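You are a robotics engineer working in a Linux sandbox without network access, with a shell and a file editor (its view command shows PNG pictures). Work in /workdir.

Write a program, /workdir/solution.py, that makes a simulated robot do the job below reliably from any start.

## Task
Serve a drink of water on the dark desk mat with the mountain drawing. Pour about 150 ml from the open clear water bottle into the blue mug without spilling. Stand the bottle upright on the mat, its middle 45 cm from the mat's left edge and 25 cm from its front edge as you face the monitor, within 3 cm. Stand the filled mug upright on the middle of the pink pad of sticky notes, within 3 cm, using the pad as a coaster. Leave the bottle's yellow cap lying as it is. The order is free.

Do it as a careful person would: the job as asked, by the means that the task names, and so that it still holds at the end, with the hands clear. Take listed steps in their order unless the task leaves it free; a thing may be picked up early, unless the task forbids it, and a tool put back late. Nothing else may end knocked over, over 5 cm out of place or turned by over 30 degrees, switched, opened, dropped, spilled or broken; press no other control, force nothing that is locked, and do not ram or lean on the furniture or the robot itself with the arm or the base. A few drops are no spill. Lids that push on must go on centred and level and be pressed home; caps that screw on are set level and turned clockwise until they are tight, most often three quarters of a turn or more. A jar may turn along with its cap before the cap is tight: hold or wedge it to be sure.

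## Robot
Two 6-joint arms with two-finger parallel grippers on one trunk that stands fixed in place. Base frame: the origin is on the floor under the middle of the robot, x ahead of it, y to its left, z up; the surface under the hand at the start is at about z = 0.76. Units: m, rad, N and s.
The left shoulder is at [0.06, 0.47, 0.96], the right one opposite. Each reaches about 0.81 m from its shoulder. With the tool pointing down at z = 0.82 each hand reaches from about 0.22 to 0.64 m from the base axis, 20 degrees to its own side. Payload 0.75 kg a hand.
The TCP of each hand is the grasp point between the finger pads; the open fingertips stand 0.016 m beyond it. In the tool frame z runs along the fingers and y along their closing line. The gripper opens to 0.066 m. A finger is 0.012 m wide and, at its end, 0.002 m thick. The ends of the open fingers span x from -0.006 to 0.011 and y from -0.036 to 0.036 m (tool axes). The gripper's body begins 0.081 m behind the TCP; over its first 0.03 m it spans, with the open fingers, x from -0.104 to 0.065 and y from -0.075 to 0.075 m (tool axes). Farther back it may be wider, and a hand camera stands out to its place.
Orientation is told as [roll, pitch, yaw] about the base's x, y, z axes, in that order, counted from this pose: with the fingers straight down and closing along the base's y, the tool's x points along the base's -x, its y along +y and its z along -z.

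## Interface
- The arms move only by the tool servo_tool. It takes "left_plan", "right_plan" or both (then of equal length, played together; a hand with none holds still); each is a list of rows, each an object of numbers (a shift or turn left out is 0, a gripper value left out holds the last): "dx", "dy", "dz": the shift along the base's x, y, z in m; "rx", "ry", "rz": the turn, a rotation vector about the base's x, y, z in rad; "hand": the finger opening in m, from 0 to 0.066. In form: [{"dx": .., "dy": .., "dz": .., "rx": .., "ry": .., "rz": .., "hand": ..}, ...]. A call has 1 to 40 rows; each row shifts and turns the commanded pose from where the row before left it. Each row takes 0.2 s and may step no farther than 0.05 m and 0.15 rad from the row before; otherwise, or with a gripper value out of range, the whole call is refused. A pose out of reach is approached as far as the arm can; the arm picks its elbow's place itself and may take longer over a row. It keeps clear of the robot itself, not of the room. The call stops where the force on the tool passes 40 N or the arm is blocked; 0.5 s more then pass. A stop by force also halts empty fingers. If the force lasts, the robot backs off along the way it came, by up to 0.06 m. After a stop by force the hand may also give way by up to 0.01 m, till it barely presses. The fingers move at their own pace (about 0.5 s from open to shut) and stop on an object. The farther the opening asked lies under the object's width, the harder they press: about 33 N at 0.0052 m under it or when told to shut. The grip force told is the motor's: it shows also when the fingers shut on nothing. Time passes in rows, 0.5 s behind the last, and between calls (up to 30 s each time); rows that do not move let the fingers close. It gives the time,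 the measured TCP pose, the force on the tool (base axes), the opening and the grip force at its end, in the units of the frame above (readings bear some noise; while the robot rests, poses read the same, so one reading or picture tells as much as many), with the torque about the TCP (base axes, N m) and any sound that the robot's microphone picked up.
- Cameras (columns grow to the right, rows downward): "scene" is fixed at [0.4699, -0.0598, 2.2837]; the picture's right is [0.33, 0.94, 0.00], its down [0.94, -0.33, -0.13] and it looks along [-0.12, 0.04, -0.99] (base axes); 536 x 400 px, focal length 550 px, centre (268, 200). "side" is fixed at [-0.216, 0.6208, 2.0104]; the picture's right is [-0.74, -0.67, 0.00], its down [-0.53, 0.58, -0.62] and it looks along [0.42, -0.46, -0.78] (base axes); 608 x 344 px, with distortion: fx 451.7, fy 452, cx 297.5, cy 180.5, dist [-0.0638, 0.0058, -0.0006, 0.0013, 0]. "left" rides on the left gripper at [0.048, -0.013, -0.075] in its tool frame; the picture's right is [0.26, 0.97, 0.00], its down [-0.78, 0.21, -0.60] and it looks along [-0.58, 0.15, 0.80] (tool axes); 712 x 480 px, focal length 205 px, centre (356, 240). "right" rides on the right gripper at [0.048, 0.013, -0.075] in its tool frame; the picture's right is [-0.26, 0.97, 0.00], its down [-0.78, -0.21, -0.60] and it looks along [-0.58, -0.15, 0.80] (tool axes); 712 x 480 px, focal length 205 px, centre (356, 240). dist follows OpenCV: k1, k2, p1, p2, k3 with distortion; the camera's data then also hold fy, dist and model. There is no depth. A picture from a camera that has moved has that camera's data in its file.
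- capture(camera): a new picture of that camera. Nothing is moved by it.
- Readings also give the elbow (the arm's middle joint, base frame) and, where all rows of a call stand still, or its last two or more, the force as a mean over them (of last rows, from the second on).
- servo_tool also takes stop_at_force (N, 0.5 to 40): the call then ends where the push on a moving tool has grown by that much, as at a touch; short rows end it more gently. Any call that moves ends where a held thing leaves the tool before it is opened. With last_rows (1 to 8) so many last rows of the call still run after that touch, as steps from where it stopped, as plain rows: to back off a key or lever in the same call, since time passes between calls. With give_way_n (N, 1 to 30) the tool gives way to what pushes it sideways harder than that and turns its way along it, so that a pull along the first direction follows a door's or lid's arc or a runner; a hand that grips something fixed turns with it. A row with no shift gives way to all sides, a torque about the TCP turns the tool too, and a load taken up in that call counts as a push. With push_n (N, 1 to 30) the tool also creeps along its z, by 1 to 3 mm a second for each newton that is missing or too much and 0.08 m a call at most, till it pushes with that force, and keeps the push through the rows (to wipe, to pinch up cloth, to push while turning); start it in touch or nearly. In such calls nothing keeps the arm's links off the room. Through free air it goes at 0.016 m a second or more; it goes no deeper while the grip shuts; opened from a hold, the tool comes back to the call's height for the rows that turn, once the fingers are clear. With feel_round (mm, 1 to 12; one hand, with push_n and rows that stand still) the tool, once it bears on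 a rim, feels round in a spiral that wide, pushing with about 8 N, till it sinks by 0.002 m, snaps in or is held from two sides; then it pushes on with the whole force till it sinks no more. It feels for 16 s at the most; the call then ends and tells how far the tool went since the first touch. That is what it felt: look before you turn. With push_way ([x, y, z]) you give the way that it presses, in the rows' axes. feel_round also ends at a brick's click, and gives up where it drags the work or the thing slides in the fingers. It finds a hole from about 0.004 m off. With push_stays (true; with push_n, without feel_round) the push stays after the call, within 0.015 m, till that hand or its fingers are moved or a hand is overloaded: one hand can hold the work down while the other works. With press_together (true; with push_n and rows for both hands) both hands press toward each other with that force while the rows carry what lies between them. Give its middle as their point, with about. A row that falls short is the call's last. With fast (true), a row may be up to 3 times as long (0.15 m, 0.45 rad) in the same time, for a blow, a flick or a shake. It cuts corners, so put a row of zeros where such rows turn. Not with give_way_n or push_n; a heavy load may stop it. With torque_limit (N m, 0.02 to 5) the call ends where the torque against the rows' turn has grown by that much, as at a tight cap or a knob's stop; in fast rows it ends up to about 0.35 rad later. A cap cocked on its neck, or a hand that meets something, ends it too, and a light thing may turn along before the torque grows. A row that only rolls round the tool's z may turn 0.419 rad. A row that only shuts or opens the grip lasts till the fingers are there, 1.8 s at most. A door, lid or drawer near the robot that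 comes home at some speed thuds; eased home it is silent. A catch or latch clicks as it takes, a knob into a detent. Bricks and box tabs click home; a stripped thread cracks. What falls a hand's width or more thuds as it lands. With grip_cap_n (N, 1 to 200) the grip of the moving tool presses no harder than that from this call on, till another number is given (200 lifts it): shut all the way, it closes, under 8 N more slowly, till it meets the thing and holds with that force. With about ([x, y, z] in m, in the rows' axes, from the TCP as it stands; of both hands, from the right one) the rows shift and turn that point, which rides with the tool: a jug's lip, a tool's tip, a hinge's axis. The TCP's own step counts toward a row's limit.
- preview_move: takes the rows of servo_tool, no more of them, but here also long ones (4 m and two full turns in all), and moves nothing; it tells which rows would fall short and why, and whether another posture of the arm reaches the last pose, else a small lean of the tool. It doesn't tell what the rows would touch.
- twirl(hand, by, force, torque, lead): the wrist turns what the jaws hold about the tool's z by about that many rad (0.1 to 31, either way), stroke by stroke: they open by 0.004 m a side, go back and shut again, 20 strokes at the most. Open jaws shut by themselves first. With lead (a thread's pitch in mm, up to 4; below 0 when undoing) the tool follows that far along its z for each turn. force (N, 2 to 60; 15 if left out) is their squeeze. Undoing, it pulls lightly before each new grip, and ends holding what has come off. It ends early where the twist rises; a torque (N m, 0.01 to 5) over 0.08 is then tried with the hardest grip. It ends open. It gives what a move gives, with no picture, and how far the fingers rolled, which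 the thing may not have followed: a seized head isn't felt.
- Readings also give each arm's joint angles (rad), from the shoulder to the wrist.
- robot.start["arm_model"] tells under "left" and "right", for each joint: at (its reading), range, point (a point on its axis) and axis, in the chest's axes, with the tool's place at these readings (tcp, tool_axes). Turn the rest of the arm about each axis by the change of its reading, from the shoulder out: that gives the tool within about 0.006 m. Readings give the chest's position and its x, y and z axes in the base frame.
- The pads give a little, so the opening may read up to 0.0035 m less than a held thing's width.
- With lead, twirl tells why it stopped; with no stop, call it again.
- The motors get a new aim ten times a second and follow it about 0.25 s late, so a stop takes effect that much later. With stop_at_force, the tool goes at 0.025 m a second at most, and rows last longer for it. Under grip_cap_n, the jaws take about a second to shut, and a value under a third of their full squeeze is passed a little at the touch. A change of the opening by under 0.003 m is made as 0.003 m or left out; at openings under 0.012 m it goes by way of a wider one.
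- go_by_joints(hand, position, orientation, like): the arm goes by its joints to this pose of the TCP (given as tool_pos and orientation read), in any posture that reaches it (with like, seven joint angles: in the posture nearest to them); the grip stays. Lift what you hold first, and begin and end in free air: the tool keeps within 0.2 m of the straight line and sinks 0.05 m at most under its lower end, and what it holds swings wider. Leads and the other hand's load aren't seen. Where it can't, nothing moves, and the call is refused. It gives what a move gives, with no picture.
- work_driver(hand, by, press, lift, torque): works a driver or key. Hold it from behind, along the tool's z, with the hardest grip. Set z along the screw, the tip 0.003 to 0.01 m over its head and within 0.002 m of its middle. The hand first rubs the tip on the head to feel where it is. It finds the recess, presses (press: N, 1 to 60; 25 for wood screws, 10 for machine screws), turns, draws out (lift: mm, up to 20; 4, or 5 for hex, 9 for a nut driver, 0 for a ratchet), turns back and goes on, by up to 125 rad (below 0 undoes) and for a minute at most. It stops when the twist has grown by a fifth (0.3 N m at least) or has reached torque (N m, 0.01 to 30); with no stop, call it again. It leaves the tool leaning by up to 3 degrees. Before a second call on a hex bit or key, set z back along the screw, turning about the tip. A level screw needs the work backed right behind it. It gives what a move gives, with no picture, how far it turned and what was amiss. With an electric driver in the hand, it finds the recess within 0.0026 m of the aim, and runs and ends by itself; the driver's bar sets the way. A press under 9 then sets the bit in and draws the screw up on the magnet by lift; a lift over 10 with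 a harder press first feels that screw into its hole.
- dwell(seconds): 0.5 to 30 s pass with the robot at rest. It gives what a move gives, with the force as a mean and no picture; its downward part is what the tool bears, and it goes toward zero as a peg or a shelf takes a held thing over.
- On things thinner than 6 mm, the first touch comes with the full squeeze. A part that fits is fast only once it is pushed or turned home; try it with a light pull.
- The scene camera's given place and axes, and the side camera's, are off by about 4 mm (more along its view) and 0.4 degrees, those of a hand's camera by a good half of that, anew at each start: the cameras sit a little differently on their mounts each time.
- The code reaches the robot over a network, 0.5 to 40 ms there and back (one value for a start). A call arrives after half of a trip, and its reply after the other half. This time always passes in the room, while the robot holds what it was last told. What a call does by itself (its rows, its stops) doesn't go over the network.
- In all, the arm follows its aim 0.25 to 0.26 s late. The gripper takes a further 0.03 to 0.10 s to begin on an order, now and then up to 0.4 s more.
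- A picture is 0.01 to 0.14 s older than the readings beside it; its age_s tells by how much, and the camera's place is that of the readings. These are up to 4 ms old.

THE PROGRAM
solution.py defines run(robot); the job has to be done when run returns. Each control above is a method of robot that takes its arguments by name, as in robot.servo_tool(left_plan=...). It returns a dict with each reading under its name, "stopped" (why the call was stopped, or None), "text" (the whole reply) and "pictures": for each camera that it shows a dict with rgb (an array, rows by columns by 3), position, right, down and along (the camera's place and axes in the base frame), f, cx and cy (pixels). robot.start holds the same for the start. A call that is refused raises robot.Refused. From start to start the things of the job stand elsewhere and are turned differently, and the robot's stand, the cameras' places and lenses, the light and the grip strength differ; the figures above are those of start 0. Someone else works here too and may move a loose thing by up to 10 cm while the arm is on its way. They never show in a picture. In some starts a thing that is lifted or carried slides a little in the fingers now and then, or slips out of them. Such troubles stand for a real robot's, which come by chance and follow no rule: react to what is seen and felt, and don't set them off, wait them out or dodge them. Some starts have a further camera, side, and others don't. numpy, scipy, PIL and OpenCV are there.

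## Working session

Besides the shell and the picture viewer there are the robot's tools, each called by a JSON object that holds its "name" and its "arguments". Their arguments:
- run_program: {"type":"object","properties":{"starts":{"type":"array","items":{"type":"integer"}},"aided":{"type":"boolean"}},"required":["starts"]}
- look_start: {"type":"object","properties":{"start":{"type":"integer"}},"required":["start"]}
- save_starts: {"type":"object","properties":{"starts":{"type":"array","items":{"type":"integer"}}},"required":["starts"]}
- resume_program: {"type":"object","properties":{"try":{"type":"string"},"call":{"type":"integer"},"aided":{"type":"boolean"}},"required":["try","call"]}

Start 0 reads:
t: 0.0
left_tool_pos: [0.3422, 0.2409, 1.0647]
left_orientation: [0.007, 0.009, 0.0]
left_contact_force: [0.2, 0.5, 0.5]
left_ft_torque: [0.01, 0.0, -0.01]
left_gripper_width: 0.066
left_finger_force: 0.0
left_joint angles: [0.682, 0.021, 0.0, 1.531, 0.0, 1.6, 0.681]
left_elbow: [0.1108, 0.429, 1.259]
right_tool_pos: [0.2876, -0.0392, 1.0631]
right_orientation: [-0.012, 0.007, 0.001]
right_contact_force: [-0.1, -0.1, 0.5]
right_ft_torque: [-0.01, 0.02, 0.0]
right_gripper_width: 0.066
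right_finger_force: 0.0
right_joint angles: [1.086, 0.51, 0.0, 0.827, 0.0, 1.82, 1.082]
right_elbow: [0.1529, -0.295, 1.193]
chest position: [0.0003, 0.0, 0.96]
chest axes: [[1.0, 0.0, 0.0], [0.0, 1.0, 0.0], [0.0, 0.0, 1.0]]
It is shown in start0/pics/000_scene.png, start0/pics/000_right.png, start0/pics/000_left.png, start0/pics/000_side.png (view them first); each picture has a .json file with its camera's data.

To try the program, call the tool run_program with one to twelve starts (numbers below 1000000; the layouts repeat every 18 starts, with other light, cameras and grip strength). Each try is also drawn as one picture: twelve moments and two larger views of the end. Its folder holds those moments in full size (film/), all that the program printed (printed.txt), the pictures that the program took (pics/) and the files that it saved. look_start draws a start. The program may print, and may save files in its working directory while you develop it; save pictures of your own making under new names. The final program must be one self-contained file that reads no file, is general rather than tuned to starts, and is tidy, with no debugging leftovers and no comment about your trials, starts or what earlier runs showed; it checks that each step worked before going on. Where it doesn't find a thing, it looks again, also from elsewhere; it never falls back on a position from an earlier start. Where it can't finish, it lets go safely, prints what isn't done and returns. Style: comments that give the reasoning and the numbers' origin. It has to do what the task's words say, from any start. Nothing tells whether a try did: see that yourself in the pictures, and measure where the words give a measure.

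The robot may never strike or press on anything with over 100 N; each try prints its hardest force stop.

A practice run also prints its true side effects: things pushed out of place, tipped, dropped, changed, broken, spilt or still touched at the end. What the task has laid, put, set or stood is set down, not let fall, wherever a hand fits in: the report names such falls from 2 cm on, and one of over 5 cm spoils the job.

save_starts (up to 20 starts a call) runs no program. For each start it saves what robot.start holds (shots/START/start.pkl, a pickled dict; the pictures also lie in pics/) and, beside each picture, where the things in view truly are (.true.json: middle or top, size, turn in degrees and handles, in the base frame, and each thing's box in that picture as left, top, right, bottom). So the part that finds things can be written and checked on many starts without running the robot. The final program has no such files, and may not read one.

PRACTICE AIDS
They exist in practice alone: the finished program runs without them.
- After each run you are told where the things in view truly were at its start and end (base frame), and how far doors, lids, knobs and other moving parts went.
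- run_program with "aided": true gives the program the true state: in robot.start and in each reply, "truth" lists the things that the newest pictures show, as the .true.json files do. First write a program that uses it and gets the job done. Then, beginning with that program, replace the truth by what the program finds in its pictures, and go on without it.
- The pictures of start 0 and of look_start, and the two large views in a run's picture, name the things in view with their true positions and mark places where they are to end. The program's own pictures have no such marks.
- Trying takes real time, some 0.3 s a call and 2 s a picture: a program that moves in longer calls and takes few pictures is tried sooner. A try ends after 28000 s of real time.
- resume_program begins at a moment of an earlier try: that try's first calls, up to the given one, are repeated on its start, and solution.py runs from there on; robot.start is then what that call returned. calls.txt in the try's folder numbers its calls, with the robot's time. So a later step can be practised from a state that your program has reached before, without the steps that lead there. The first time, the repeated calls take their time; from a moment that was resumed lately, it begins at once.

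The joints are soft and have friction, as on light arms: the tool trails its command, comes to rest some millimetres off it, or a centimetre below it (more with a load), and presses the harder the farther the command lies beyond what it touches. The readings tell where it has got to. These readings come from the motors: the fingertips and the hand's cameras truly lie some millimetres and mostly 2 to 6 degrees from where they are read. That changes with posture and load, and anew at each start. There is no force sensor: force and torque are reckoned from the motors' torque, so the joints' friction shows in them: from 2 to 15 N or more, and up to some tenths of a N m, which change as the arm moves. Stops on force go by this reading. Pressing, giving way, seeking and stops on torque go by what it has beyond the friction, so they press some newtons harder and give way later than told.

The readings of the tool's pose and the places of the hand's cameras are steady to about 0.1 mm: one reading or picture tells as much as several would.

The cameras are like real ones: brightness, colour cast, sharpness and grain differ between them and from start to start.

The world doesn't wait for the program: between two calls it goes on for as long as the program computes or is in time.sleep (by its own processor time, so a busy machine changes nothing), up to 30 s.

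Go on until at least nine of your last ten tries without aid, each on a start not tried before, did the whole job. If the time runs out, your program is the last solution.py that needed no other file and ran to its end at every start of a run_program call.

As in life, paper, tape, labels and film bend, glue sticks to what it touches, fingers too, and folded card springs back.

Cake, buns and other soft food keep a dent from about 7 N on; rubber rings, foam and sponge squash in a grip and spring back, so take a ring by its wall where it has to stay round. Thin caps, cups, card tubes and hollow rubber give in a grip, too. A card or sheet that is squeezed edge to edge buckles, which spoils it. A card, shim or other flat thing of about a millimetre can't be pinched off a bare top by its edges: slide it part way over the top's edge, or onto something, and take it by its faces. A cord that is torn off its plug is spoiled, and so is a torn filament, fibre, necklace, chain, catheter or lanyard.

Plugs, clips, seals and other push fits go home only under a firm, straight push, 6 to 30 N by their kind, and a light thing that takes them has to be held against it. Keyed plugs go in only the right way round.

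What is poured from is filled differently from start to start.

```bash
cd /workdir; ls -laR . | head -50; cat start0/pics/*.json; nproc; free -g; python3 -c "import numpy, scipy, cv2, PIL; print(numpy.__version__, scipy.__version__, cv2.__version__, PIL.__version__)"
```

```text
.:
total 16
drwxr-xr-x  4 agent agent 4096 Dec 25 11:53 .
drwxr-xr-x 22 root  root  4096 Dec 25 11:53 ..
drwxr-xr-x  2 agent agent 4096 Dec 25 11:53 pics
drwxr-xr-x  3 agent agent 4096 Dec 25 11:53 start0

./pics:
total 8
drwxr-xr-x 2 agent agent 4096 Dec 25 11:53 .
drwxr-xr-x 4 agent agent 4096 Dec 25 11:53 ..

./start0:
total 12
drwxr-xr-x 3 agent agent 4096 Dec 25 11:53 .
drwxr-xr-x 4 agent agent 4096 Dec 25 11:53 ..
drwxr-xr-x 2 agent agent 4096 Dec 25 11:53 pics

./start0/pics:
total 1688
drwxr-xr-x 2 agent agent   4096 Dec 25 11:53 .
drwxr-xr-x 3 agent agent   4096 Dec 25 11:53 ..
-rw-r--r-- 1 agent agent    196 Jan  1  1970 000_left.json
-rw-r--r-- 1 agent agent 530253 Jan  1  1970 000_left.png
-rw-r--r-- 1 agent agent    201 Jan  1  1970 000_right.json
-rw-r--r-- 1 agent agent 417465 Jan  1  1970 000_right.png
-rw-r--r-- 1 agent agent    196 Jan  1  1970 000_scene.json
-rw-r--r-- 1 agent agent 368372 Jan  1  1970 000_scene.png
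-rw-r--r-- 1 agent agent    276 Jan  1  1970 000_side.json
-rw-r--r-- 1 agent agent 382558 Jan  1  1970 000_side.png
{"position": [0.2953, 0.2276, 1.1396], "right": [-0.2555, 0.9667, 0.0081], "down": [0.78, 0.2012, 0.5925], "along": [0.5711, 0.1577, -0.8055], "f": 204.6, "cx": 356.0, "cy": 240.0, "age_s": 0.126}{"position": [0.2403, -0.0255, 1.1369], "right": [0.2547, 0.9669, -0.0142], "down": [0.7791, -0.1965, 0.5953], "along": [0.5728, -0.1627, -0.8033], "f": 204.6, "cx": 356.0, "cy": 240.0, "age_s": 0.137}{"position": [0.4699, -0.0598, 2.2837], "right": [0.3338, 0.9426, 0.0], "down": [0.935, -0.3311, -0.1271], "along": [-0.1198, 0.0424, -0.9919], "f": 549.5, "cx": 268.0, "cy": 200.0, "age_s": 0.13}{"position": [-0.216, 0.6208, 2.0104], "right": [-0.739, -0.6737, 0.0], "down": [-0.5283, 0.5795, -0.6206], "along": [0.418, -0.4586, -0.7842], "f": 451.7, "cx": 297.5, "cy": 180.5, "fy": 452.0, "dist": [-0.0638, 0.0058, -0.0006, 0.0013, 0], "model": "radial", "age_s": 0.139}2
               total        used        free      shared  buff/cache   available
Mem:               3           0           3           0           0           3
Swap:              0           0           0
2.3.5 1.16.1 4.12.0 12.3.0
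```

View /workdir/start0/pics/000_scene.png

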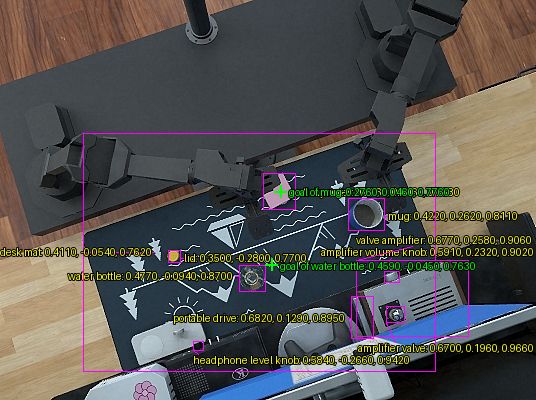

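View /workdir/start0/pics/000_right.png

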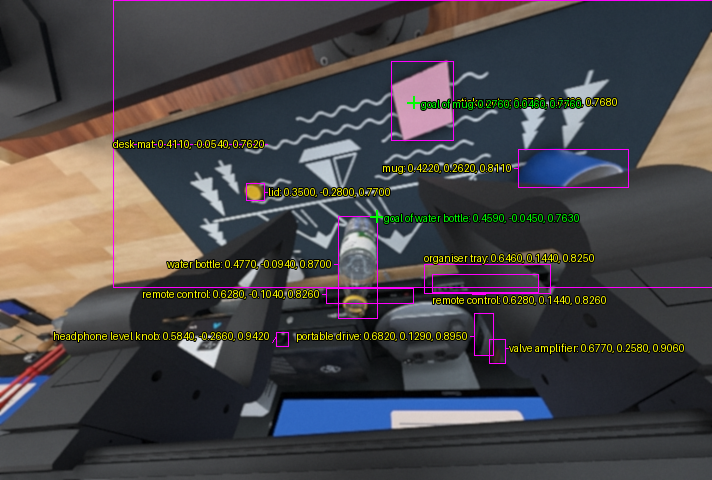

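View /workdir/start0/pics/000_left.png

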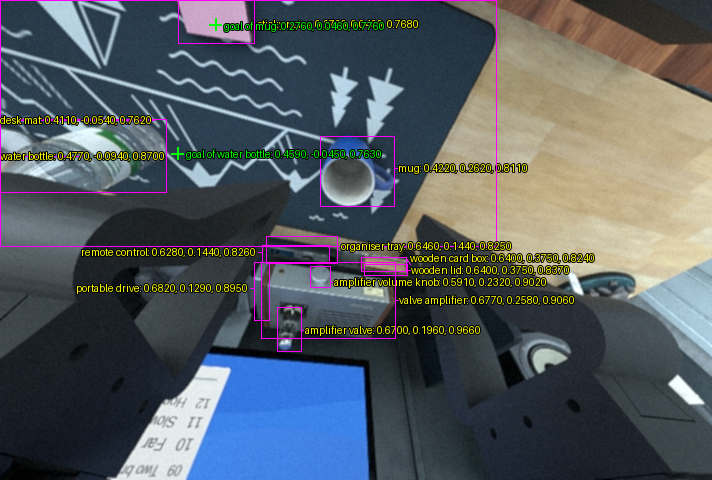

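View /workdir/start0/pics/000_side.png

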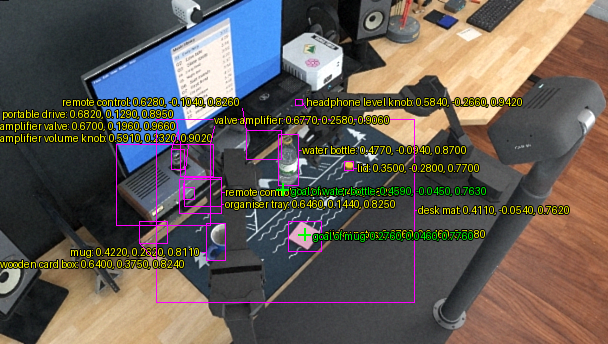

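{"name": "save_starts", "arguments": {"starts": [0,1,2,3,4,5,6,7,8,9,10,11,12,13,14,15,16,17]}}

```text
shots/0: start.pkl, pics/000_scene.true.json, pics/000_right.true.json, pics/000_left.true.json, pics/000_side.true.json
shots/1: start.pkl, pics/000_scene.true.json, pics/000_right.true.json, pics/000_left.true.json, pics/000_side.true.json
shots/2: start.pkl, pics/000_scene.true.json, pics/000_right.true.json, pics/000_left.true.json, pics/000_side.true.json
shots/3: start.pkl, pics/000_scene.true.json, pics/000_right.true.json, pics/000_left.true.json, pics/000_side.true.json
shots/4: start.pkl, pics/000_scene.true.json, pics/000_right.true.json, pics/000_left.true.json, pics/000_side.true.json
shots/5: start.pkl, pics/000_scene.true.json, pics/000_right.true.json, pics/000_left.true.json, pics/000_side.true.json
shots/6: start.pkl, pics/000_scene.true.json, pics/000_right.true.json, pics/000_left.true.json, pics/000_side.true.json
shots/7: start.pkl, pics/000_scene.true.json, pics/000_right.true.json, pics/000_left.true.json, pics/000_side.true.json
shots/8: start.pkl, pics/000_scene.true.json, pics/000_right.true.json, pics/000_left.true.json, pics/000_side.true.json
shots/9: start.pkl, pics/000_scene.true.json, pics/000_right.true.json, pics/000_left.true.json, pics/000_side.true.json
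shots/10: start.pkl, pics/000_scene.true.json, pics/000_right.true.json, pics/000_left.true.json, pics/000_side.true.json
shots/11: start.pkl, pics/000_scene.true.json, pics/000_right.true.json, pics/000_left.true.json, pics/000_side.true.json
shots/12: start.pkl, pics/000_scene.true.json, pics/000_right.true.json, pics/000_left.true.json, pics/000_side.true.json
shots/13: start.pkl, pics/000_scene.true.json, pics/000_right.true.json, pics/000_left.true.json, pics/000_side.true.json
shots/14: start.pkl, pics/000_scene.true.json, pics/000_right.true.json, pics/000_left.true.json, pics/000_side.true.json
shots/15: start.pkl, pics/000_scene.true.json, pics/000_right.true.json, pics/000_left.true.json, pics/000_side.true.json
shots/16: start.pkl, pics/000_scene.true.json, pics/000_right.true.json, pics/000_left.true.json, pics/000_side.true.json
shots/17: start.pkl, pics/000_scene.true.json, pics/000_right.true.json, pics/000_left.true.json, pics/000_side.true.json
```

```bash
cd /workdir; ls shots/0 shots/0/pics; cat shots/0/pics/000_scene.true.json; echo; python3 -c "
import pickle, numpy as np
s=pickle.load(open('shots/0/start.pkl','rb'))
for k,v in s.items():
    if k=='pictures':
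        for c,p in v.items():
            print(c,{a:(b if a!='rgb' else b.shape) for a,b in p.items()})
    else: print(k,':',v)
"
```

```text
shots/0:
pics
start.pkl

shots/0/pics:
000_left.json
000_left.png
000_left.true.json
000_right.json
000_right.png
000_right.true.json
000_scene.json
000_scene.png
000_scene.true.json
000_side.json
000_side.png
000_side.true.json
{"time_s": 0.0, "things": [{"name": "water bottle", "centre": [0.477, -0.094, 0.87], "size": [0.064, 0.064, 0.213], "yaw": -170.0, "tilt": 0, "foot_top_z": [0.763, 0.976], "box": [239, 265, 265, 291]}, {"name": "mug", "centre": [0.422, 0.262, 0.811], "size": [0.116, 0.078, 0.095], "yaw": 90.0, "tilt": 0, "foot_top_z": [0.763, 0.858], "handles": [[0.422, 0.316, 0.819]], "box": [348, 198, 384, 230]}, {"name": "desk mat", "top": [0.37, -0.04, 0.763], "size": [0.8, 0.27], "yaw": -90.0}, {"name": "sticky notes", "centre": [0.276, 0.046, 0.768], "size": [0.076, 0.076, 0.01], "yaw": -82.0, "tilt": 0, "foot_top_z": [0.763, 0.773], "box": [263, 173, 295, 209]}, {"name": "amplifier volume knob", "centre": [0.591, 0.232, 0.902], "handles": [[0.589, 0.232, 0.902]], "moves": "turns", "axis": [1.0, 0.0, 0.0], "pivot": [0.6, 0.232, 0.902], "now": 0.0, "shut_open": [0.0, 270.0], "box": [384, 271, 399, 282]}, {"name": "desk mat", "centre": [0.411, -0.054, 0.762], "size": [0.898, 0.398, 0.003], "yaw": -90.0, "tilt": 0, "foot_top_z": [0.76, 0.763], "box": [83, 133, 435, 371]}, {"name": "amplifier valve", "centre": [0.67, 0.196, 0.966], "size": [0.033, 0.033, 0.071], "yaw": -90.0, "tilt": 0, "foot_top_z": [0.931, 1.002], "box": [386, 306, 404, 322]}, {"name": "valve amplifier", "centre": [0.677, 0.258, 0.906], "size": [0.238, 0.158, 0.062], "yaw": -90.0, "tilt": 0, "foot_top_z": [0.875, 0.937], "box": [356, 260, 468, 336]},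 {"name": "lid", "centre": [0.35, -0.28, 0.77], "size": [0.032, 0.032, 0.013], "yaw": -90.0, "tilt": 0, "foot_top_z": [0.763, 0.776], "box": [168, 250, 180, 262]}, {"name": "remote control", "centre": [0.628, 0.144, 0.826], "size": [0.205, 0.043, 0.02], "yaw": -90.0, "tilt": 0, "foot_top_z": [0.816, 0.836]}, {"name": "headphone level knob", "centre": [0.584, -0.266, 0.942], "handles": [[0.583, -0.266, 0.942]], "moves": "turns", "axis": [1.0, 0.0, 0.0], "pivot": [0.592, -0.266, 0.942], "now": 0.0, "shut_open": [0.0, 270.0], "box": [193, 341, 203, 350]}, {"name": "portable drive", "centre": [0.682, 0.129, 0.895], "size": [0.014, 0.148, 0.04], "yaw": -90.0, "tilt": 0, "foot_top_z": [0.875, 0.915], "box": [351, 296, 373, 338]}, {"name": "wooden lid", "centre": [0.64, 0.375, 0.837], "size": [0.098, 0.062, 0.008], "yaw": -90.0, "tilt": 0, "foot_top_z": [0.833, 0.841]}, {"name": "organiser tray", "centre": [0.646, 0.144, 0.825], "size": [0.236, 0.095, 0.026], "yaw": -90.0, "tilt": 0, "foot_top_z": [0.812, 0.838]}, {"name": "wooden card box", "centre": [0.64, 0.375, 0.824], "size": [0.098, 0.062, 0.024], "yaw": -90.0, "tilt": 0, "foot_top_z": [0.812, 0.836]}, {"name": "remote control", "centre": [0.628, -0.104, 0.826], "size": [0.205, 0.043, 0.02], "yaw": -90.0, "tilt": 0, "foot_top_z": [0.816, 0.836]}]}
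stopped : None
text : t: 0.0
left_tool_pos: [0.3422, 0.2409, 1.0647]
left_orientation: [0.007, 0.009, 0.0]
left_contact_force: [0.2, 0.5, 0.5]
left_ft_torque: [0.01, 0.0, -0.01]
left_gripper_width: 0.066
left_finger_force: 0.0
left_joint angles: [0.682, 0.021, 0.0, 1.531, 0.0, 1.6, 0.681]
left_elbow: [0.1108, 0.429, 1.259]
right_tool_pos: [0.2876, -0.0392, 1.0631]
right_orientation: [-0.012, 0.007, 0.001]
right_contact_force: [-0.1, -0.1, 0.5]
right_ft_torque: [-0.01, 0.02, 0.0]
right_gripper_width: 0.066
right_finger_force: 0.0
right_joint angles: [1.086, 0.51, 0.0, 0.827, 0.0, 1.82, 1.082]
right_elbow: [0.1529, -0.295, 1.193]
chest position: [0.0003, 0.0, 0.96]
chest axes: [[1.0, 0.0, 0.0], [0.0, 1.0, 0.0], [0.0, 0.0, 1.0]]
t : 0.0
left_tool_pos : [0.3422, 0.2409, 1.0647]
left_orientation : [0.007, 0.009, 0.0]
left_contact_force : [0.2, 0.5, 0.5]
left_ft_torque : [0.01, 0.0, -0.01]
left_gripper_width : 0.066
left_finger_force : 0.0
left_joint angles : [0.682, 0.021, 0.0, 1.531, 0.0, 1.6, 0.681]
left_elbow : [0.1108, 0.429, 1.259]
right_tool_pos : [0.2876, -0.0392, 1.0631]
right_orientation : [-0.012, 0.007, 0.001]
right_contact_force : [-0.1, -0.1, 0.5]
right_ft_torque : [-0.01, 0.02, 0.0]
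right_gripper_width : 0.066
right_finger_force : 0.0
right_joint angles : [1.086, 0.51, 0.0, 0.827, 0.0, 1.82, 1.082]
right_elbow : [0.1529, -0.295, 1.193]
chest position : [0.0003, 0.0, 0.96]
chest axes : [[1.0, 0.0, 0.0], [0.0, 1.0, 0.0], [0.0, 0.0, 1.0]]
scene {'position': array([ 0.4699, -0.0598,  2.2837]), 'right': array([0.3338, 0.9426, 0.    ]), 'down': array([ 0.935 , -0.3311, -0.1271]), 'along': array([-0.1198,  0.0424, -0.9919]), 'f': 549.5, 'cx': 268.0, 'cy': 200.0, 'age_s': 0.13, 'rgb': (400, 536, 3)}
right {'position': array([ 0.2403, -0.0255,  1.1369]), 'right': array([ 0.2547,  0.9669, -0.0142]), 'down': array([ 0.7791, -0.1965,  0.5953]), 'along': array([ 0.5728, -0.1627, -0.8033]), 'f': 204.6, 'cx': 356.0, 'cy': 240.0, 'age_s': 0.137, 'rgb': (480, 712, 3)}
left {'position': array([0.2953, 0.2276, 1.1396]), 'right': array([-0.2555,  0.9667,  0.0081]), 'down': array([0.78  , 0.2012, 0.5925]), 'along': array([ 0.5711,  0.1577, -0.8055]), 'f': 204.6, 'cx': 356.0, 'cy': 240.0, 'age_s': 0.126, 'rgb': (480, 712, 3)}
side {'position': array([-0.216 ,  0.6208,  2.0104]), 'right': array([-0.739 , -0.6737,  0.    ]), 'down': array([-0.5283,  0.5795, -0.6206]), 'along': array([ 0.418 , -0.4586, -0.7842]), 'f': 451.7, 'cx': 297.5, 'cy': 180.5, 'fy': 452.0, 'dist': array([-0.0638,  0.0058, -0.0006,  0.0013,  0.    ]), 'model': 'radial', 'age_s': 0.139, 'rgb': (344, 608, 3)}
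arm_model : {'left': {'at': [0.6819, 0.02077, 0.0, 1.531, 0.00017, 1.60117, 0.68068], 'range': [[-3.05433, 3.05433], [-1.81514, 1.22173], [0.0, 0.0], [0.03491, 3.10669], [-3.05433, 3.05433], [-1.8326, 2.19911], [-3.05433, 3.05433]], 'point': [[0.06, 0.47, -0.048], [0.06, 0.47, 0.0], [0.06, 0.47, 0.0], [0.1111, 0.4285, 0.2987], [0.2663, 0.3025, 0.3025], [0.3439, 0.2395, 0.3044], [0.343, 0.2402, 0.1997]], 'axis': [[0.0, 0.0, -1.0], [0.6302, 0.7764, 0.0], [0.0, 0.0, 0.0], [0.6302, 0.7764, 0.0], [-0.7763, 0.6301, -0.0191], [0.6302, 0.7764, -0.0002], [0.0089, -0.007, 0.9999]], 'slides': [False, False, False, False, False, False, False], 'tcp': [0.3422, 0.2409, 0.1047], 'tool_axes': [[-1.0, 0.0003, 0.0081], [0.0004, 1.0, 0.007], [-0.0081, 0.007, -0.9999]]}, 'right': {'at': [1.0849, 0.50894, 0.0, 0.82764, 0.00017, 1.81985, 1.08263], 'range': [[-3.05433, 3.05433], [-1.81514, 1.22173], [0.0, 0.0], [0.03491, 3.10669], [-3.05433, 3.05433], [-1.8326, 2.19911], [-3.05433, 3.05433]], 'point': [[0.06, -0.47, -0.0481], [0.06, -0.47, 0.0], [0.06, -0.47, 0.0], [0.1525, -0.2948, 0.233], [0.2434, -0.1228, 0.2794], [0.2888, -0.0367, 0.3026], [0.2881, -0.0381, 0.1979]], 'axis': [[0.0, 0.0, 1.0], [-0.8843, 0.467, 0.0], [0.0, 0.0, 0.0], [-0.8843, 0.467, 0.0], [0.4542, 0.8601, 0.2321], [-0.8843, 0.4669, 0.0002], [-0.007, -0.013, -0.9999]], 'slides': [False, False, False, False, False, False, False], 'tcp': [0.2875, -0.0393, 0.1029], 'tool_axes': [[-1.0, -0.0015, 0.0063], [-0.0015, 0.9999, -0.013], [-0.0063, -0.013, -0.9999]]}}
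```

```bash
cd /workdir; cat > summ.py <<'E'
import pickle, json, glob, sys, os, numpy as np
for st in sorted(int(os.path.basename(p)) for p in glob.glob('shots/*')):
    s=pickle.load(open(f'shots/{st}/start.pkl','rb'))
    T={}
    for f in glob.glob(f'shots/{st}/pics/*.true.json'):
        for t in json.load(open(f))['things']:
            if 'centre' in t: T[t['name']]=t
    print('---',st, list(s['pictures']), 'L',s['left_tool_pos'],'R',s['right_tool_pos'], s['chest position'])
    for n in ['water bottle','mug','sticky notes','lid','desk mat']:
        t=T.get(n)
        if t: print('   ',n,t['centre'],t['size'],t['yaw'],t['foot_top_z'],t.get('handles',''))
    p=s['pictures']['scene']; print('    scene',p['position'],p['along'],p['f'],p['rgb'].shape)
    if 'side' in s['pictures']:
        p=s['pictures']['side']; print('    side',p['position'],p['along'],p['f'],p['rgb'].shape)
E
python3 summ.py
```

```text
--- 0 ['scene', 'right', 'left', 'side'] L [0.3422, 0.2409, 1.0647] R [0.2876, -0.0392, 1.0631] [0.0003, 0.0, 0.96]
    water bottle [0.477, -0.094, 0.87] [0.064, 0.064, 0.213] -170.0 [0.763, 0.976] 
    mug [0.422, 0.262, 0.811] [0.116, 0.078, 0.095] 90.0 [0.763, 0.858] [[0.422, 0.316, 0.819]]
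    sticky notes [0.276, 0.046, 0.768] [0.076, 0.076, 0.01] -82.0 [0.763, 0.773] 
    lid [0.35, -0.28, 0.77] [0.032, 0.032, 0.013] -90.0 [0.763, 0.776] 
    desk mat [0.411, -0.054, 0.762] [0.898, 0.398, 0.003] -90.0 [0.76, 0.763] 
    scene [ 0.4699 -0.0598  2.2837] [-0.1198  0.0424 -0.9919] 549.5 (400, 536, 3)
    side [-0.216   0.6208  2.0104] [ 0.418  -0.4586 -0.7842] 451.7 (344, 608, 3)
--- 1 ['scene', 'right', 'left', 'side'] L [0.3231, 0.1466, 1.0645] R [0.2733, -0.0963, 1.0948] [-0.0002, -0.0002, 0.96]
    water bottle [0.471, -0.089, 0.87] [0.064, 0.064, 0.213] 41.0 [0.763, 0.976] 
    mug [0.416, 0.06, 0.811] [0.116, 0.078, 0.095] 90.0 [0.763, 0.858] [[0.416, 0.113, 0.819]]
    sticky notes [0.27, 0.002, 0.768] [0.076, 0.076, 0.01] 152.0 [0.763, 0.773] 
    lid [0.35, -0.28, 0.77] [0.032, 0.032, 0.013] -90.0 [0.763, 0.776] 
    desk mat [0.41, -0.055, 0.762] [0.898, 0.398, 0.003] -90.0 [0.76, 0.763] 
    scene [ 0.4134 -0.0488  1.9395] [-0.0807 -0.0437 -0.9958] 549.5 (400, 536, 3)
    side [0.5737 0.4933 1.7293] [-0.2332 -0.4576 -0.858 ] 451.7 (344, 608, 3)
--- 2 ['scene', 'right', 'left', 'side'] L [0.3072, 0.1775, 1.0645] R [0.3225, -0.147, 1.0642] [-0.0, -0.0001, 0.9599]
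    water bottle [0.472, -0.081, 0.87] [0.064, 0.064, 0.213] 12.0 [0.763, 0.976] 
    mug [0.469, 0.087, 0.811] [0.116, 0.078, 0.095] 90.0 [0.763, 0.858] [[0.469, 0.141, 0.819]]
    sticky notes [0.357, 0.04, 0.768] [0.076, 0.076, 0.01] -163.0 [0.763, 0.773] 
    lid [0.4, -0.23, 0.77] [0.032, 0.032, 0.013] -90.0 [0.763, 0.776] 
    desk mat [0.461, -0.004, 0.762] [0.898, 0.398, 0.003] -90.0 [0.76, 0.763] 
    scene [ 0.4522 -0.0761  2.2863] [-0.0679  0.0652 -0.9956] 549.5 (400, 536, 3)
    side [0.6721 0.7456 1.4975] [-0.3065 -0.701  -0.6439] 415.9 (344, 608, 3)
--- 3 ['scene', 'right', 'left', 'side'] L [0.2807, 0.075, 1.0881] R [0.3101, -0.1712, 1.112] [-0.0, -0.0001, 0.96]
    water bottle [0.449, -0.285, 0.87] [0.064, 0.064, 0.213] -43.0 [0.763, 0.976] 
    mug [0.422, 0.116, 0.811] [0.116, 0.078, 0.095] 90.0 [0.763, 0.858] [[0.422, 0.169, 0.819]]
    sticky notes [0.309, -0.098, 0.768] [0.076, 0.076, 0.01] 43.0 [0.763, 0.773] 
    lid [0.35, -0.38, 0.77] [0.032, 0.032, 0.013] -90.0 [0.763, 0.776] 
    desk mat [0.41, -0.155, 0.762] [0.898, 0.398, 0.003] -90.0 [0.76, 0.763] 
    scene [ 0.4128 -0.1923  1.9297] [-0.1063  0.0525 -0.9929] 485.1 (400, 536, 3)
    side [ 0.2001 -0.9564  1.4786] [ 0.1911  0.7939 -0.5772] 349.5 (344, 608, 3)
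--- 4 ['scene', 'right', 'left', 'side'] L [0.3172, 0.1579, 1.0644] R [0.2614, -0.1261, 1.1121] [-0.0001, -0.0, 0.96]
    water bottle [0.331, -0.184, 0.87] [0.064, 0.064, 0.213] 122.0 [0.763, 0.976] 
    mug [0.396, 0.203, 0.811] [0.116, 0.078, 0.095] 90.0 [0.763, 0.858] [[0.396, 0.257, 0.819]]
    sticky notes [0.347, -0.081, 0.768] [0.076, 0.076, 0.01] -83.0 [0.763, 0.773] 
    lid [0.35, -0.28, 0.77] [0.032, 0.032, 0.013] -90.0 [0.763, 0.776] 
    desk mat [0.411, -0.054, 0.762] [0.898, 0.398, 0.003] -90.0 [0.76, 0.763] 
    scene [0.3367 0.2028 1.9072] [-0.042  -0.1763 -0.9834] 526.7 (400, 536, 3)
    side [0.7737 0.969  1.6568] [-0.3441 -0.73   -0.5905] 451.7 (344, 608, 3)
--- 5 ['scene', 'right', 'left', 'side'] L [0.2817, 0.0711, 1.0643] R [0.3264, -0.2624, 1.1145] [0.0001, 0.0, 0.9603]
    water bottle [0.447, -0.249, 0.87] [0.064, 0.064, 0.213] 123.0 [0.763, 0.976] 
    mug [0.433, 0.039, 0.811] [0.116, 0.078, 0.095] 90.0 [0.763, 0.858] [[0.433, 0.093, 0.819]]
    sticky notes [0.271, -0.089, 0.768] [0.076, 0.076, 0.01] 48.0 [0.763, 0.773] 
    lid [0.35, -0.38, 0.77] [0.032, 0.032, 0.013] -90.0 [0.763, 0.776] 
    desk mat [0.411, -0.154, 0.762] [0.898, 0.398, 0.003] -90.0 [0.76, 0.763] 
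    scene [ 0.4526 -0.1882  1.9319] [-0.1857  0.0189 -0.9824] 549.5 (400, 536, 3)
    side [0.6612 0.4814 1.6102] [-0.3255 -0.5694 -0.7549] 451.7 (344, 608, 3)
--- 6 ['scene', 'right', 'left', 'side'] L [0.3597, 0.2132, 1.0647] R [0.3207, -0.1501, 1.0647] [0.0002, -0.0001, 0.9602]
    water bottle [0.477, -0.164, 0.87] [0.064, 0.064, 0.213] 119.0 [0.763, 0.976] 
    mug [0.405, 0.204, 0.811] [0.116, 0.078, 0.095] 90.0 [0.763, 0.858] [[0.405, 0.257, 0.819]]
    sticky notes [0.255, -0.085, 0.768] [0.076, 0.076, 0.01] -20.0 [0.763, 0.773] 
    lid [0.35, -0.28, 0.77] [0.032, 0.032, 0.013] -90.0 [0.763, 0.776] 
    desk mat [0.41, -0.055, 0.762] [0.898, 0.398, 0.003] -90.0 [0.76, 0.763] 
    scene [0.4097 0.1429 1.9242] [-0.0983 -0.1657 -0.9813] 549.5 (400, 536, 3)
    side [ 0.3763 -0.8353  1.5243] [-0.0177  0.7651 -0.6437] 324.3 (344, 608, 3)
--- 7 ['scene', 'right', 'left', 'side'] L [0.292, 0.2013, 1.1033] R [0.3543, -0.6852, 1.0534] [0.0001, -0.0, 0.9599]
    water bottle [0.513, -0.109, 0.87] [0.064, 0.064, 0.213] 20.0 [0.763, 0.976] 
    mug [0.331, 0.159, 0.811] [0.116, 0.078, 0.095] 90.0 [0.763, 0.858] [[0.331, 0.212, 0.819]]
    sticky notes [0.297, -0.006, 0.768] [0.076, 0.076, 0.01] -79.0 [0.763, 0.773] 
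    desk mat [0.411, 0.045, 0.762] [0.898, 0.398, 0.003] -90.0 [0.76, 0.763] 
    scene [-0.0314 -0.0616  1.9979] [ 0.2933 -0.0794 -0.9527] 454.4 (400, 536, 3)
    side [-0.0915 -0.816   1.684 ] [ 0.433   0.5991 -0.6735] 423.3 (344, 608, 3)
--- 8 ['scene', 'right', 'left', 'side'] L [0.2885, 0.0302, 1.0623] R [0.3647, -0.3249, 1.1157] [-0.0001, 0.0001, 0.96]
    water bottle [0.42, -0.34, 0.87] [0.064, 0.064, 0.213] -90.0 [0.763, 0.976] 
    mug [0.449, 0.067, 0.811] [0.116, 0.078, 0.095] 90.0 [0.763, 0.858] [[0.449, 0.121, 0.819]]
    sticky notes [0.369, -0.221, 0.768] [0.076, 0.076, 0.01] 52.0 [0.763, 0.773] 
    lid [0.35, -0.43, 0.77] [0.032, 0.032, 0.013] -90.0 [0.763, 0.776] 
    desk mat [0.411, -0.204, 0.762] [0.898, 0.398, 0.003] -90.0 [0.76, 0.763] 
    scene [0.2741 0.1109 1.882 ] [ 0.064  -0.2552 -0.9648] 490.3 (400, 536, 3)
    side [-1.3116 -1.1809  2.0832] [ 0.76    0.4375 -0.4806] 451.7 (344, 608, 3)
--- 9 ['scene', 'right', 'left', 'side'] L [0.2815, 0.0711, 1.0632] R [0.2792, -0.2179, 1.125] [0.0, 0.0002, 0.9601]
    water bottle [0.409, -0.174, 0.87] [0.064, 0.064, 0.213] -158.0 [0.763, 0.976] 
    mug [0.495, 0.073, 0.811] [0.116, 0.078, 0.095] 90.0 [0.763, 0.858] [[0.495, 0.126, 0.819]]
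    sticky notes [0.247, -0.191, 0.768] [0.076, 0.076, 0.01] 95.0 [0.763, 0.773] 
    lid [0.35, -0.33, 0.77] [0.032, 0.032, 0.013] -90.0 [0.763, 0.776] 
    desk mat [0.41, -0.105, 0.762] [0.898, 0.398, 0.003] -90.0 [0.76, 0.763] 
    scene [ 0.5457 -0.1585  2.2691] [-0.1718  0.0557 -0.9836] 549.5 (400, 536, 3)
    side [0.5231 0.9921 1.6873] [-0.1759 -0.7586 -0.6273] 451.7 (344, 608, 3)
--- 10 ['scene', 'right', 'left', 'side'] L [0.3145, 0.1636, 1.0638] R [0.3128, -0.1669, 1.0652] [0.0001, 0.0002, 0.9599]
    water bottle [0.484, -0.207, 0.87] [0.064, 0.064, 0.213] 168.0 [0.763, 0.976] 
    mug [0.302, 0.194, 0.811] [0.116, 0.078, 0.095] 90.0 [0.763, 0.858] [[0.302, 0.247, 0.819]]
    sticky notes [0.362, -0.093, 0.768] [0.076, 0.076, 0.01] 34.0 [0.763, 0.773] 
    lid [0.35, -0.28, 0.77] [0.032, 0.032, 0.013] -90.0 [0.763, 0.776] 
    desk mat [0.41, -0.055, 0.762] [0.898, 0.398, 0.003] -90.0 [0.76, 0.763] 
    scene [0.1607 0.1007 1.9233] [ 0.1297 -0.099  -0.9866] 449.8 (400, 536, 3)
    side [0.4394 0.6232 1.6576] [-0.1849 -0.5779 -0.7949] 407.8 (344, 608, 3)
--- 11 ['scene', 'right', 'left', 'side'] L [0.3163, 0.274, 1.1447] R [0.391, -0.6222, 1.0498] [-0.0, 0.0, 0.9601]
    water bottle [0.478, 0.016, 0.87] [0.064, 0.064, 0.213] -145.0 [0.763, 0.976] 
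    mug [0.424, 0.363, 0.811] [0.116, 0.078, 0.095] 90.0 [0.763, 0.858] [[0.424, 0.416, 0.819]]
    sticky notes [0.286, -0.087, 0.768] [0.076, 0.076, 0.01] 74.0 [0.763, 0.773] 
    scene [ 0.3897 -0.0287  2.0166] [-0.1056  0.0277 -0.994 ] 469.6 (400, 536, 3)
    side [-0.3159  0.2571  1.7613] [ 0.5693 -0.2573 -0.7808] 451.7 (344, 608, 3)
--- 12 ['scene', 'right', 'left', 'side'] L [0.2631, 0.1235, 1.0855] R [0.2754, -0.0915, 1.1033] [0.0001, 0.0001, 0.9599]
    water bottle [0.306, -0.158, 0.87] [0.064, 0.064, 0.213] -89.0 [0.763, 0.976] 
    mug [0.352, 0.213, 0.811] [0.116, 0.078, 0.095] 90.0 [0.763, 0.858] [[0.352, 0.267, 0.819]]
    sticky notes [0.307, -0.066, 0.768] [0.076, 0.076, 0.01] 15.0 [0.763, 0.773] 
    lid [0.35, -0.28, 0.77] [0.032, 0.032, 0.013] -90.0 [0.763, 0.776] 
    desk mat [0.41, -0.054, 0.762] [0.898, 0.398, 0.003] -90.0 [0.76, 0.763] 
    scene [0.4029 0.2954 1.8761] [-0.1225 -0.2734 -0.9541] 510.3 (400, 536, 3)
    side [-0.3377  0.518   1.4613] [ 0.634  -0.5701 -0.5225] 451.7 (344, 608, 3)
--- 13 ['scene', 'right', 'left', 'side'] L [0.2783, 0.0844, 1.0638] R [0.2999, -0.188, 1.0885] [0.0, -0.0002, 0.96]
    water bottle [0.308, -0.275, 0.87] [0.064, 0.064, 0.213] 31.0 [0.763, 0.976] 
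    mug [0.332, 0.097, 0.811] [0.116, 0.078, 0.095] 90.0 [0.763, 0.858] [[0.332, 0.151, 0.819]]
    sticky notes [0.275, -0.097, 0.768] [0.076, 0.076, 0.01] 30.0 [0.763, 0.773] 
    lid [0.35, -0.38, 0.77] [0.032, 0.032, 0.013] -90.0 [0.763, 0.776] 
    desk mat [0.41, -0.154, 0.762] [0.898, 0.398, 0.003] -90.0 [0.76, 0.763] 
    scene [ 0.5129 -0.1871  1.9176] [-0.2469  0.051  -0.9677] 500.0 (400, 536, 3)
    side [ 0.2918 -0.8932  1.5874] [ 0.0319  0.7205 -0.6927] 329.1 (344, 608, 3)
--- 14 ['scene', 'right', 'left', 'side'] L [0.2689, 0.1086, 1.0645] R [0.262, -0.1251, 1.1082] [-0.0001, -0.0, 0.9599]
    water bottle [0.501, -0.203, 0.87] [0.064, 0.064, 0.213] -84.0 [0.763, 0.976] 
    mug [0.44, 0.14, 0.811] [0.116, 0.078, 0.095] 90.0 [0.763, 0.858] [[0.44, 0.194, 0.819]]
    sticky notes [0.354, 0.001, 0.768] [0.076, 0.076, 0.01] 63.0 [0.763, 0.773] 
    lid [0.4, -0.33, 0.77] [0.032, 0.032, 0.013] -90.0 [0.763, 0.776] 
    desk mat [0.461, -0.104, 0.762] [0.898, 0.398, 0.003] -90.0 [0.76, 0.763] 
    scene [ 0.5443 -0.1837  2.2742] [-0.1135  0.0824 -0.9901] 549.5 (400, 536, 3)
    side [-0.1253 -1.2267  2.1786] [ 0.2963  0.6448 -0.7046] 451.7 (344, 608, 3)
--- 15 ['scene', 'right', 'left', 'side'] L [0.2882, 0.0348, 1.0628] R [0.3386, -0.2466, 1.0965] [-0.0, 0.0002, 0.9599]
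    water bottle [0.446, -0.324, 0.87] [0.064, 0.064, 0.213] -162.0 [0.763, 0.976] 
    mug [0.447, 0.083, 0.811] [0.116, 0.078, 0.095] 90.0 [0.763, 0.858] [[0.447, 0.137, 0.819]]
    sticky notes [0.332, -0.269, 0.768] [0.076, 0.076, 0.01] -82.0 [0.763, 0.773] 
    lid [0.35, -0.43, 0.77] [0.032, 0.032, 0.013] -90.0 [0.763, 0.776] 
    desk mat [0.411, -0.204, 0.762] [0.898, 0.398, 0.003] -90.0 [0.76, 0.763] 
    scene [0.2898 0.1832 1.8598] [ 0.0081 -0.2476 -0.9688] 549.5 (400, 536, 3)
    side [0.6695 0.9088 2.23  ] [-0.1908 -0.591  -0.7838] 451.7 (344, 608, 3)
--- 16 ['scene', 'right', 'left', 'side'] L [0.2865, 0.0464, 1.0637] R [0.4113, -0.3969, 1.0651] [0.0, -0.0, 0.9599]
    water bottle [0.412, -0.289, 0.87] [0.064, 0.064, 0.213] -51.0 [0.763, 0.976] 
    mug [0.423, 0.046, 0.811] [0.116, 0.078, 0.095] 90.0 [0.763, 0.858] [[0.423, 0.099, 0.819]]
    sticky notes [0.293, -0.225, 0.768] [0.076, 0.076, 0.01] 174.0 [0.763, 0.773] 
    lid [0.35, -0.43, 0.77] [0.032, 0.032, 0.013] -90.0 [0.763, 0.776] 
    desk mat [0.41, -0.205, 0.762] [0.898, 0.398, 0.003] -90.0 [0.76, 0.763] 
    scene [-0.044  -0.3974  1.8631] [ 0.4209  0.2459 -0.8731] 549.5 (400, 536, 3)
    side [-0.3093 -1.2883  2.1533] [ 0.3903  0.6204 -0.6803] 451.7 (344, 608, 3)
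--- 17 ['scene', 'right', 'left', 'side'] L [0.3012, 0.1871, 1.1034] R [0.2742, -0.0939, 1.1072] [-0.0002, 0.0001, 0.9602]
    water bottle [0.348, -0.187, 0.87] [0.064, 0.064, 0.213] -110.0 [0.763, 0.976] 
    mug [0.415, 0.2, 0.811] [0.116, 0.078, 0.095] 90.0 [0.763, 0.858] [[0.415, 0.254, 0.819]]
    sticky notes [0.256, -0.011, 0.768] [0.076, 0.076, 0.01] 151.0 [0.763, 0.773] 
    lid [0.35, -0.28, 0.77] [0.032, 0.032, 0.013] -90.0 [0.763, 0.776] 
    desk mat [0.411, -0.054, 0.762] [0.898, 0.398, 0.003] -90.0 [0.76, 0.763] 
    scene [ 0.1601 -0.2293  2.2893] [ 0.1441  0.1311 -0.9808] 549.5 (400, 536, 3)
    side [-0.2806  0.5546  1.5343] [ 0.5774 -0.5864 -0.568 ] 451.7 (344, 608, 3)
```

```bash
cd /workdir; mkdir -p v; python3 -c "
import pickle, numpy as np, cv2
ims=[]
for st in range(18):
    s=pickle.load(open(f'shots/{st}/start.pkl','rb'))
    im=s['pictures']['scene']['rgb'][:,:,::-1].copy()
    im=cv2.resize(im,(536,400))
    cv2.putText(im,str(st),(5,25),0,1,(0,255,255),2)
    ims.append(im)
for k in range(2):
    cv2.imwrite(f'v/scenes{k}.png',np.vstack([np.hstack(ims[9*k+3*i:9*k+3*i+3]) for i in range(3)]))
"
```

```text
(no output)
```

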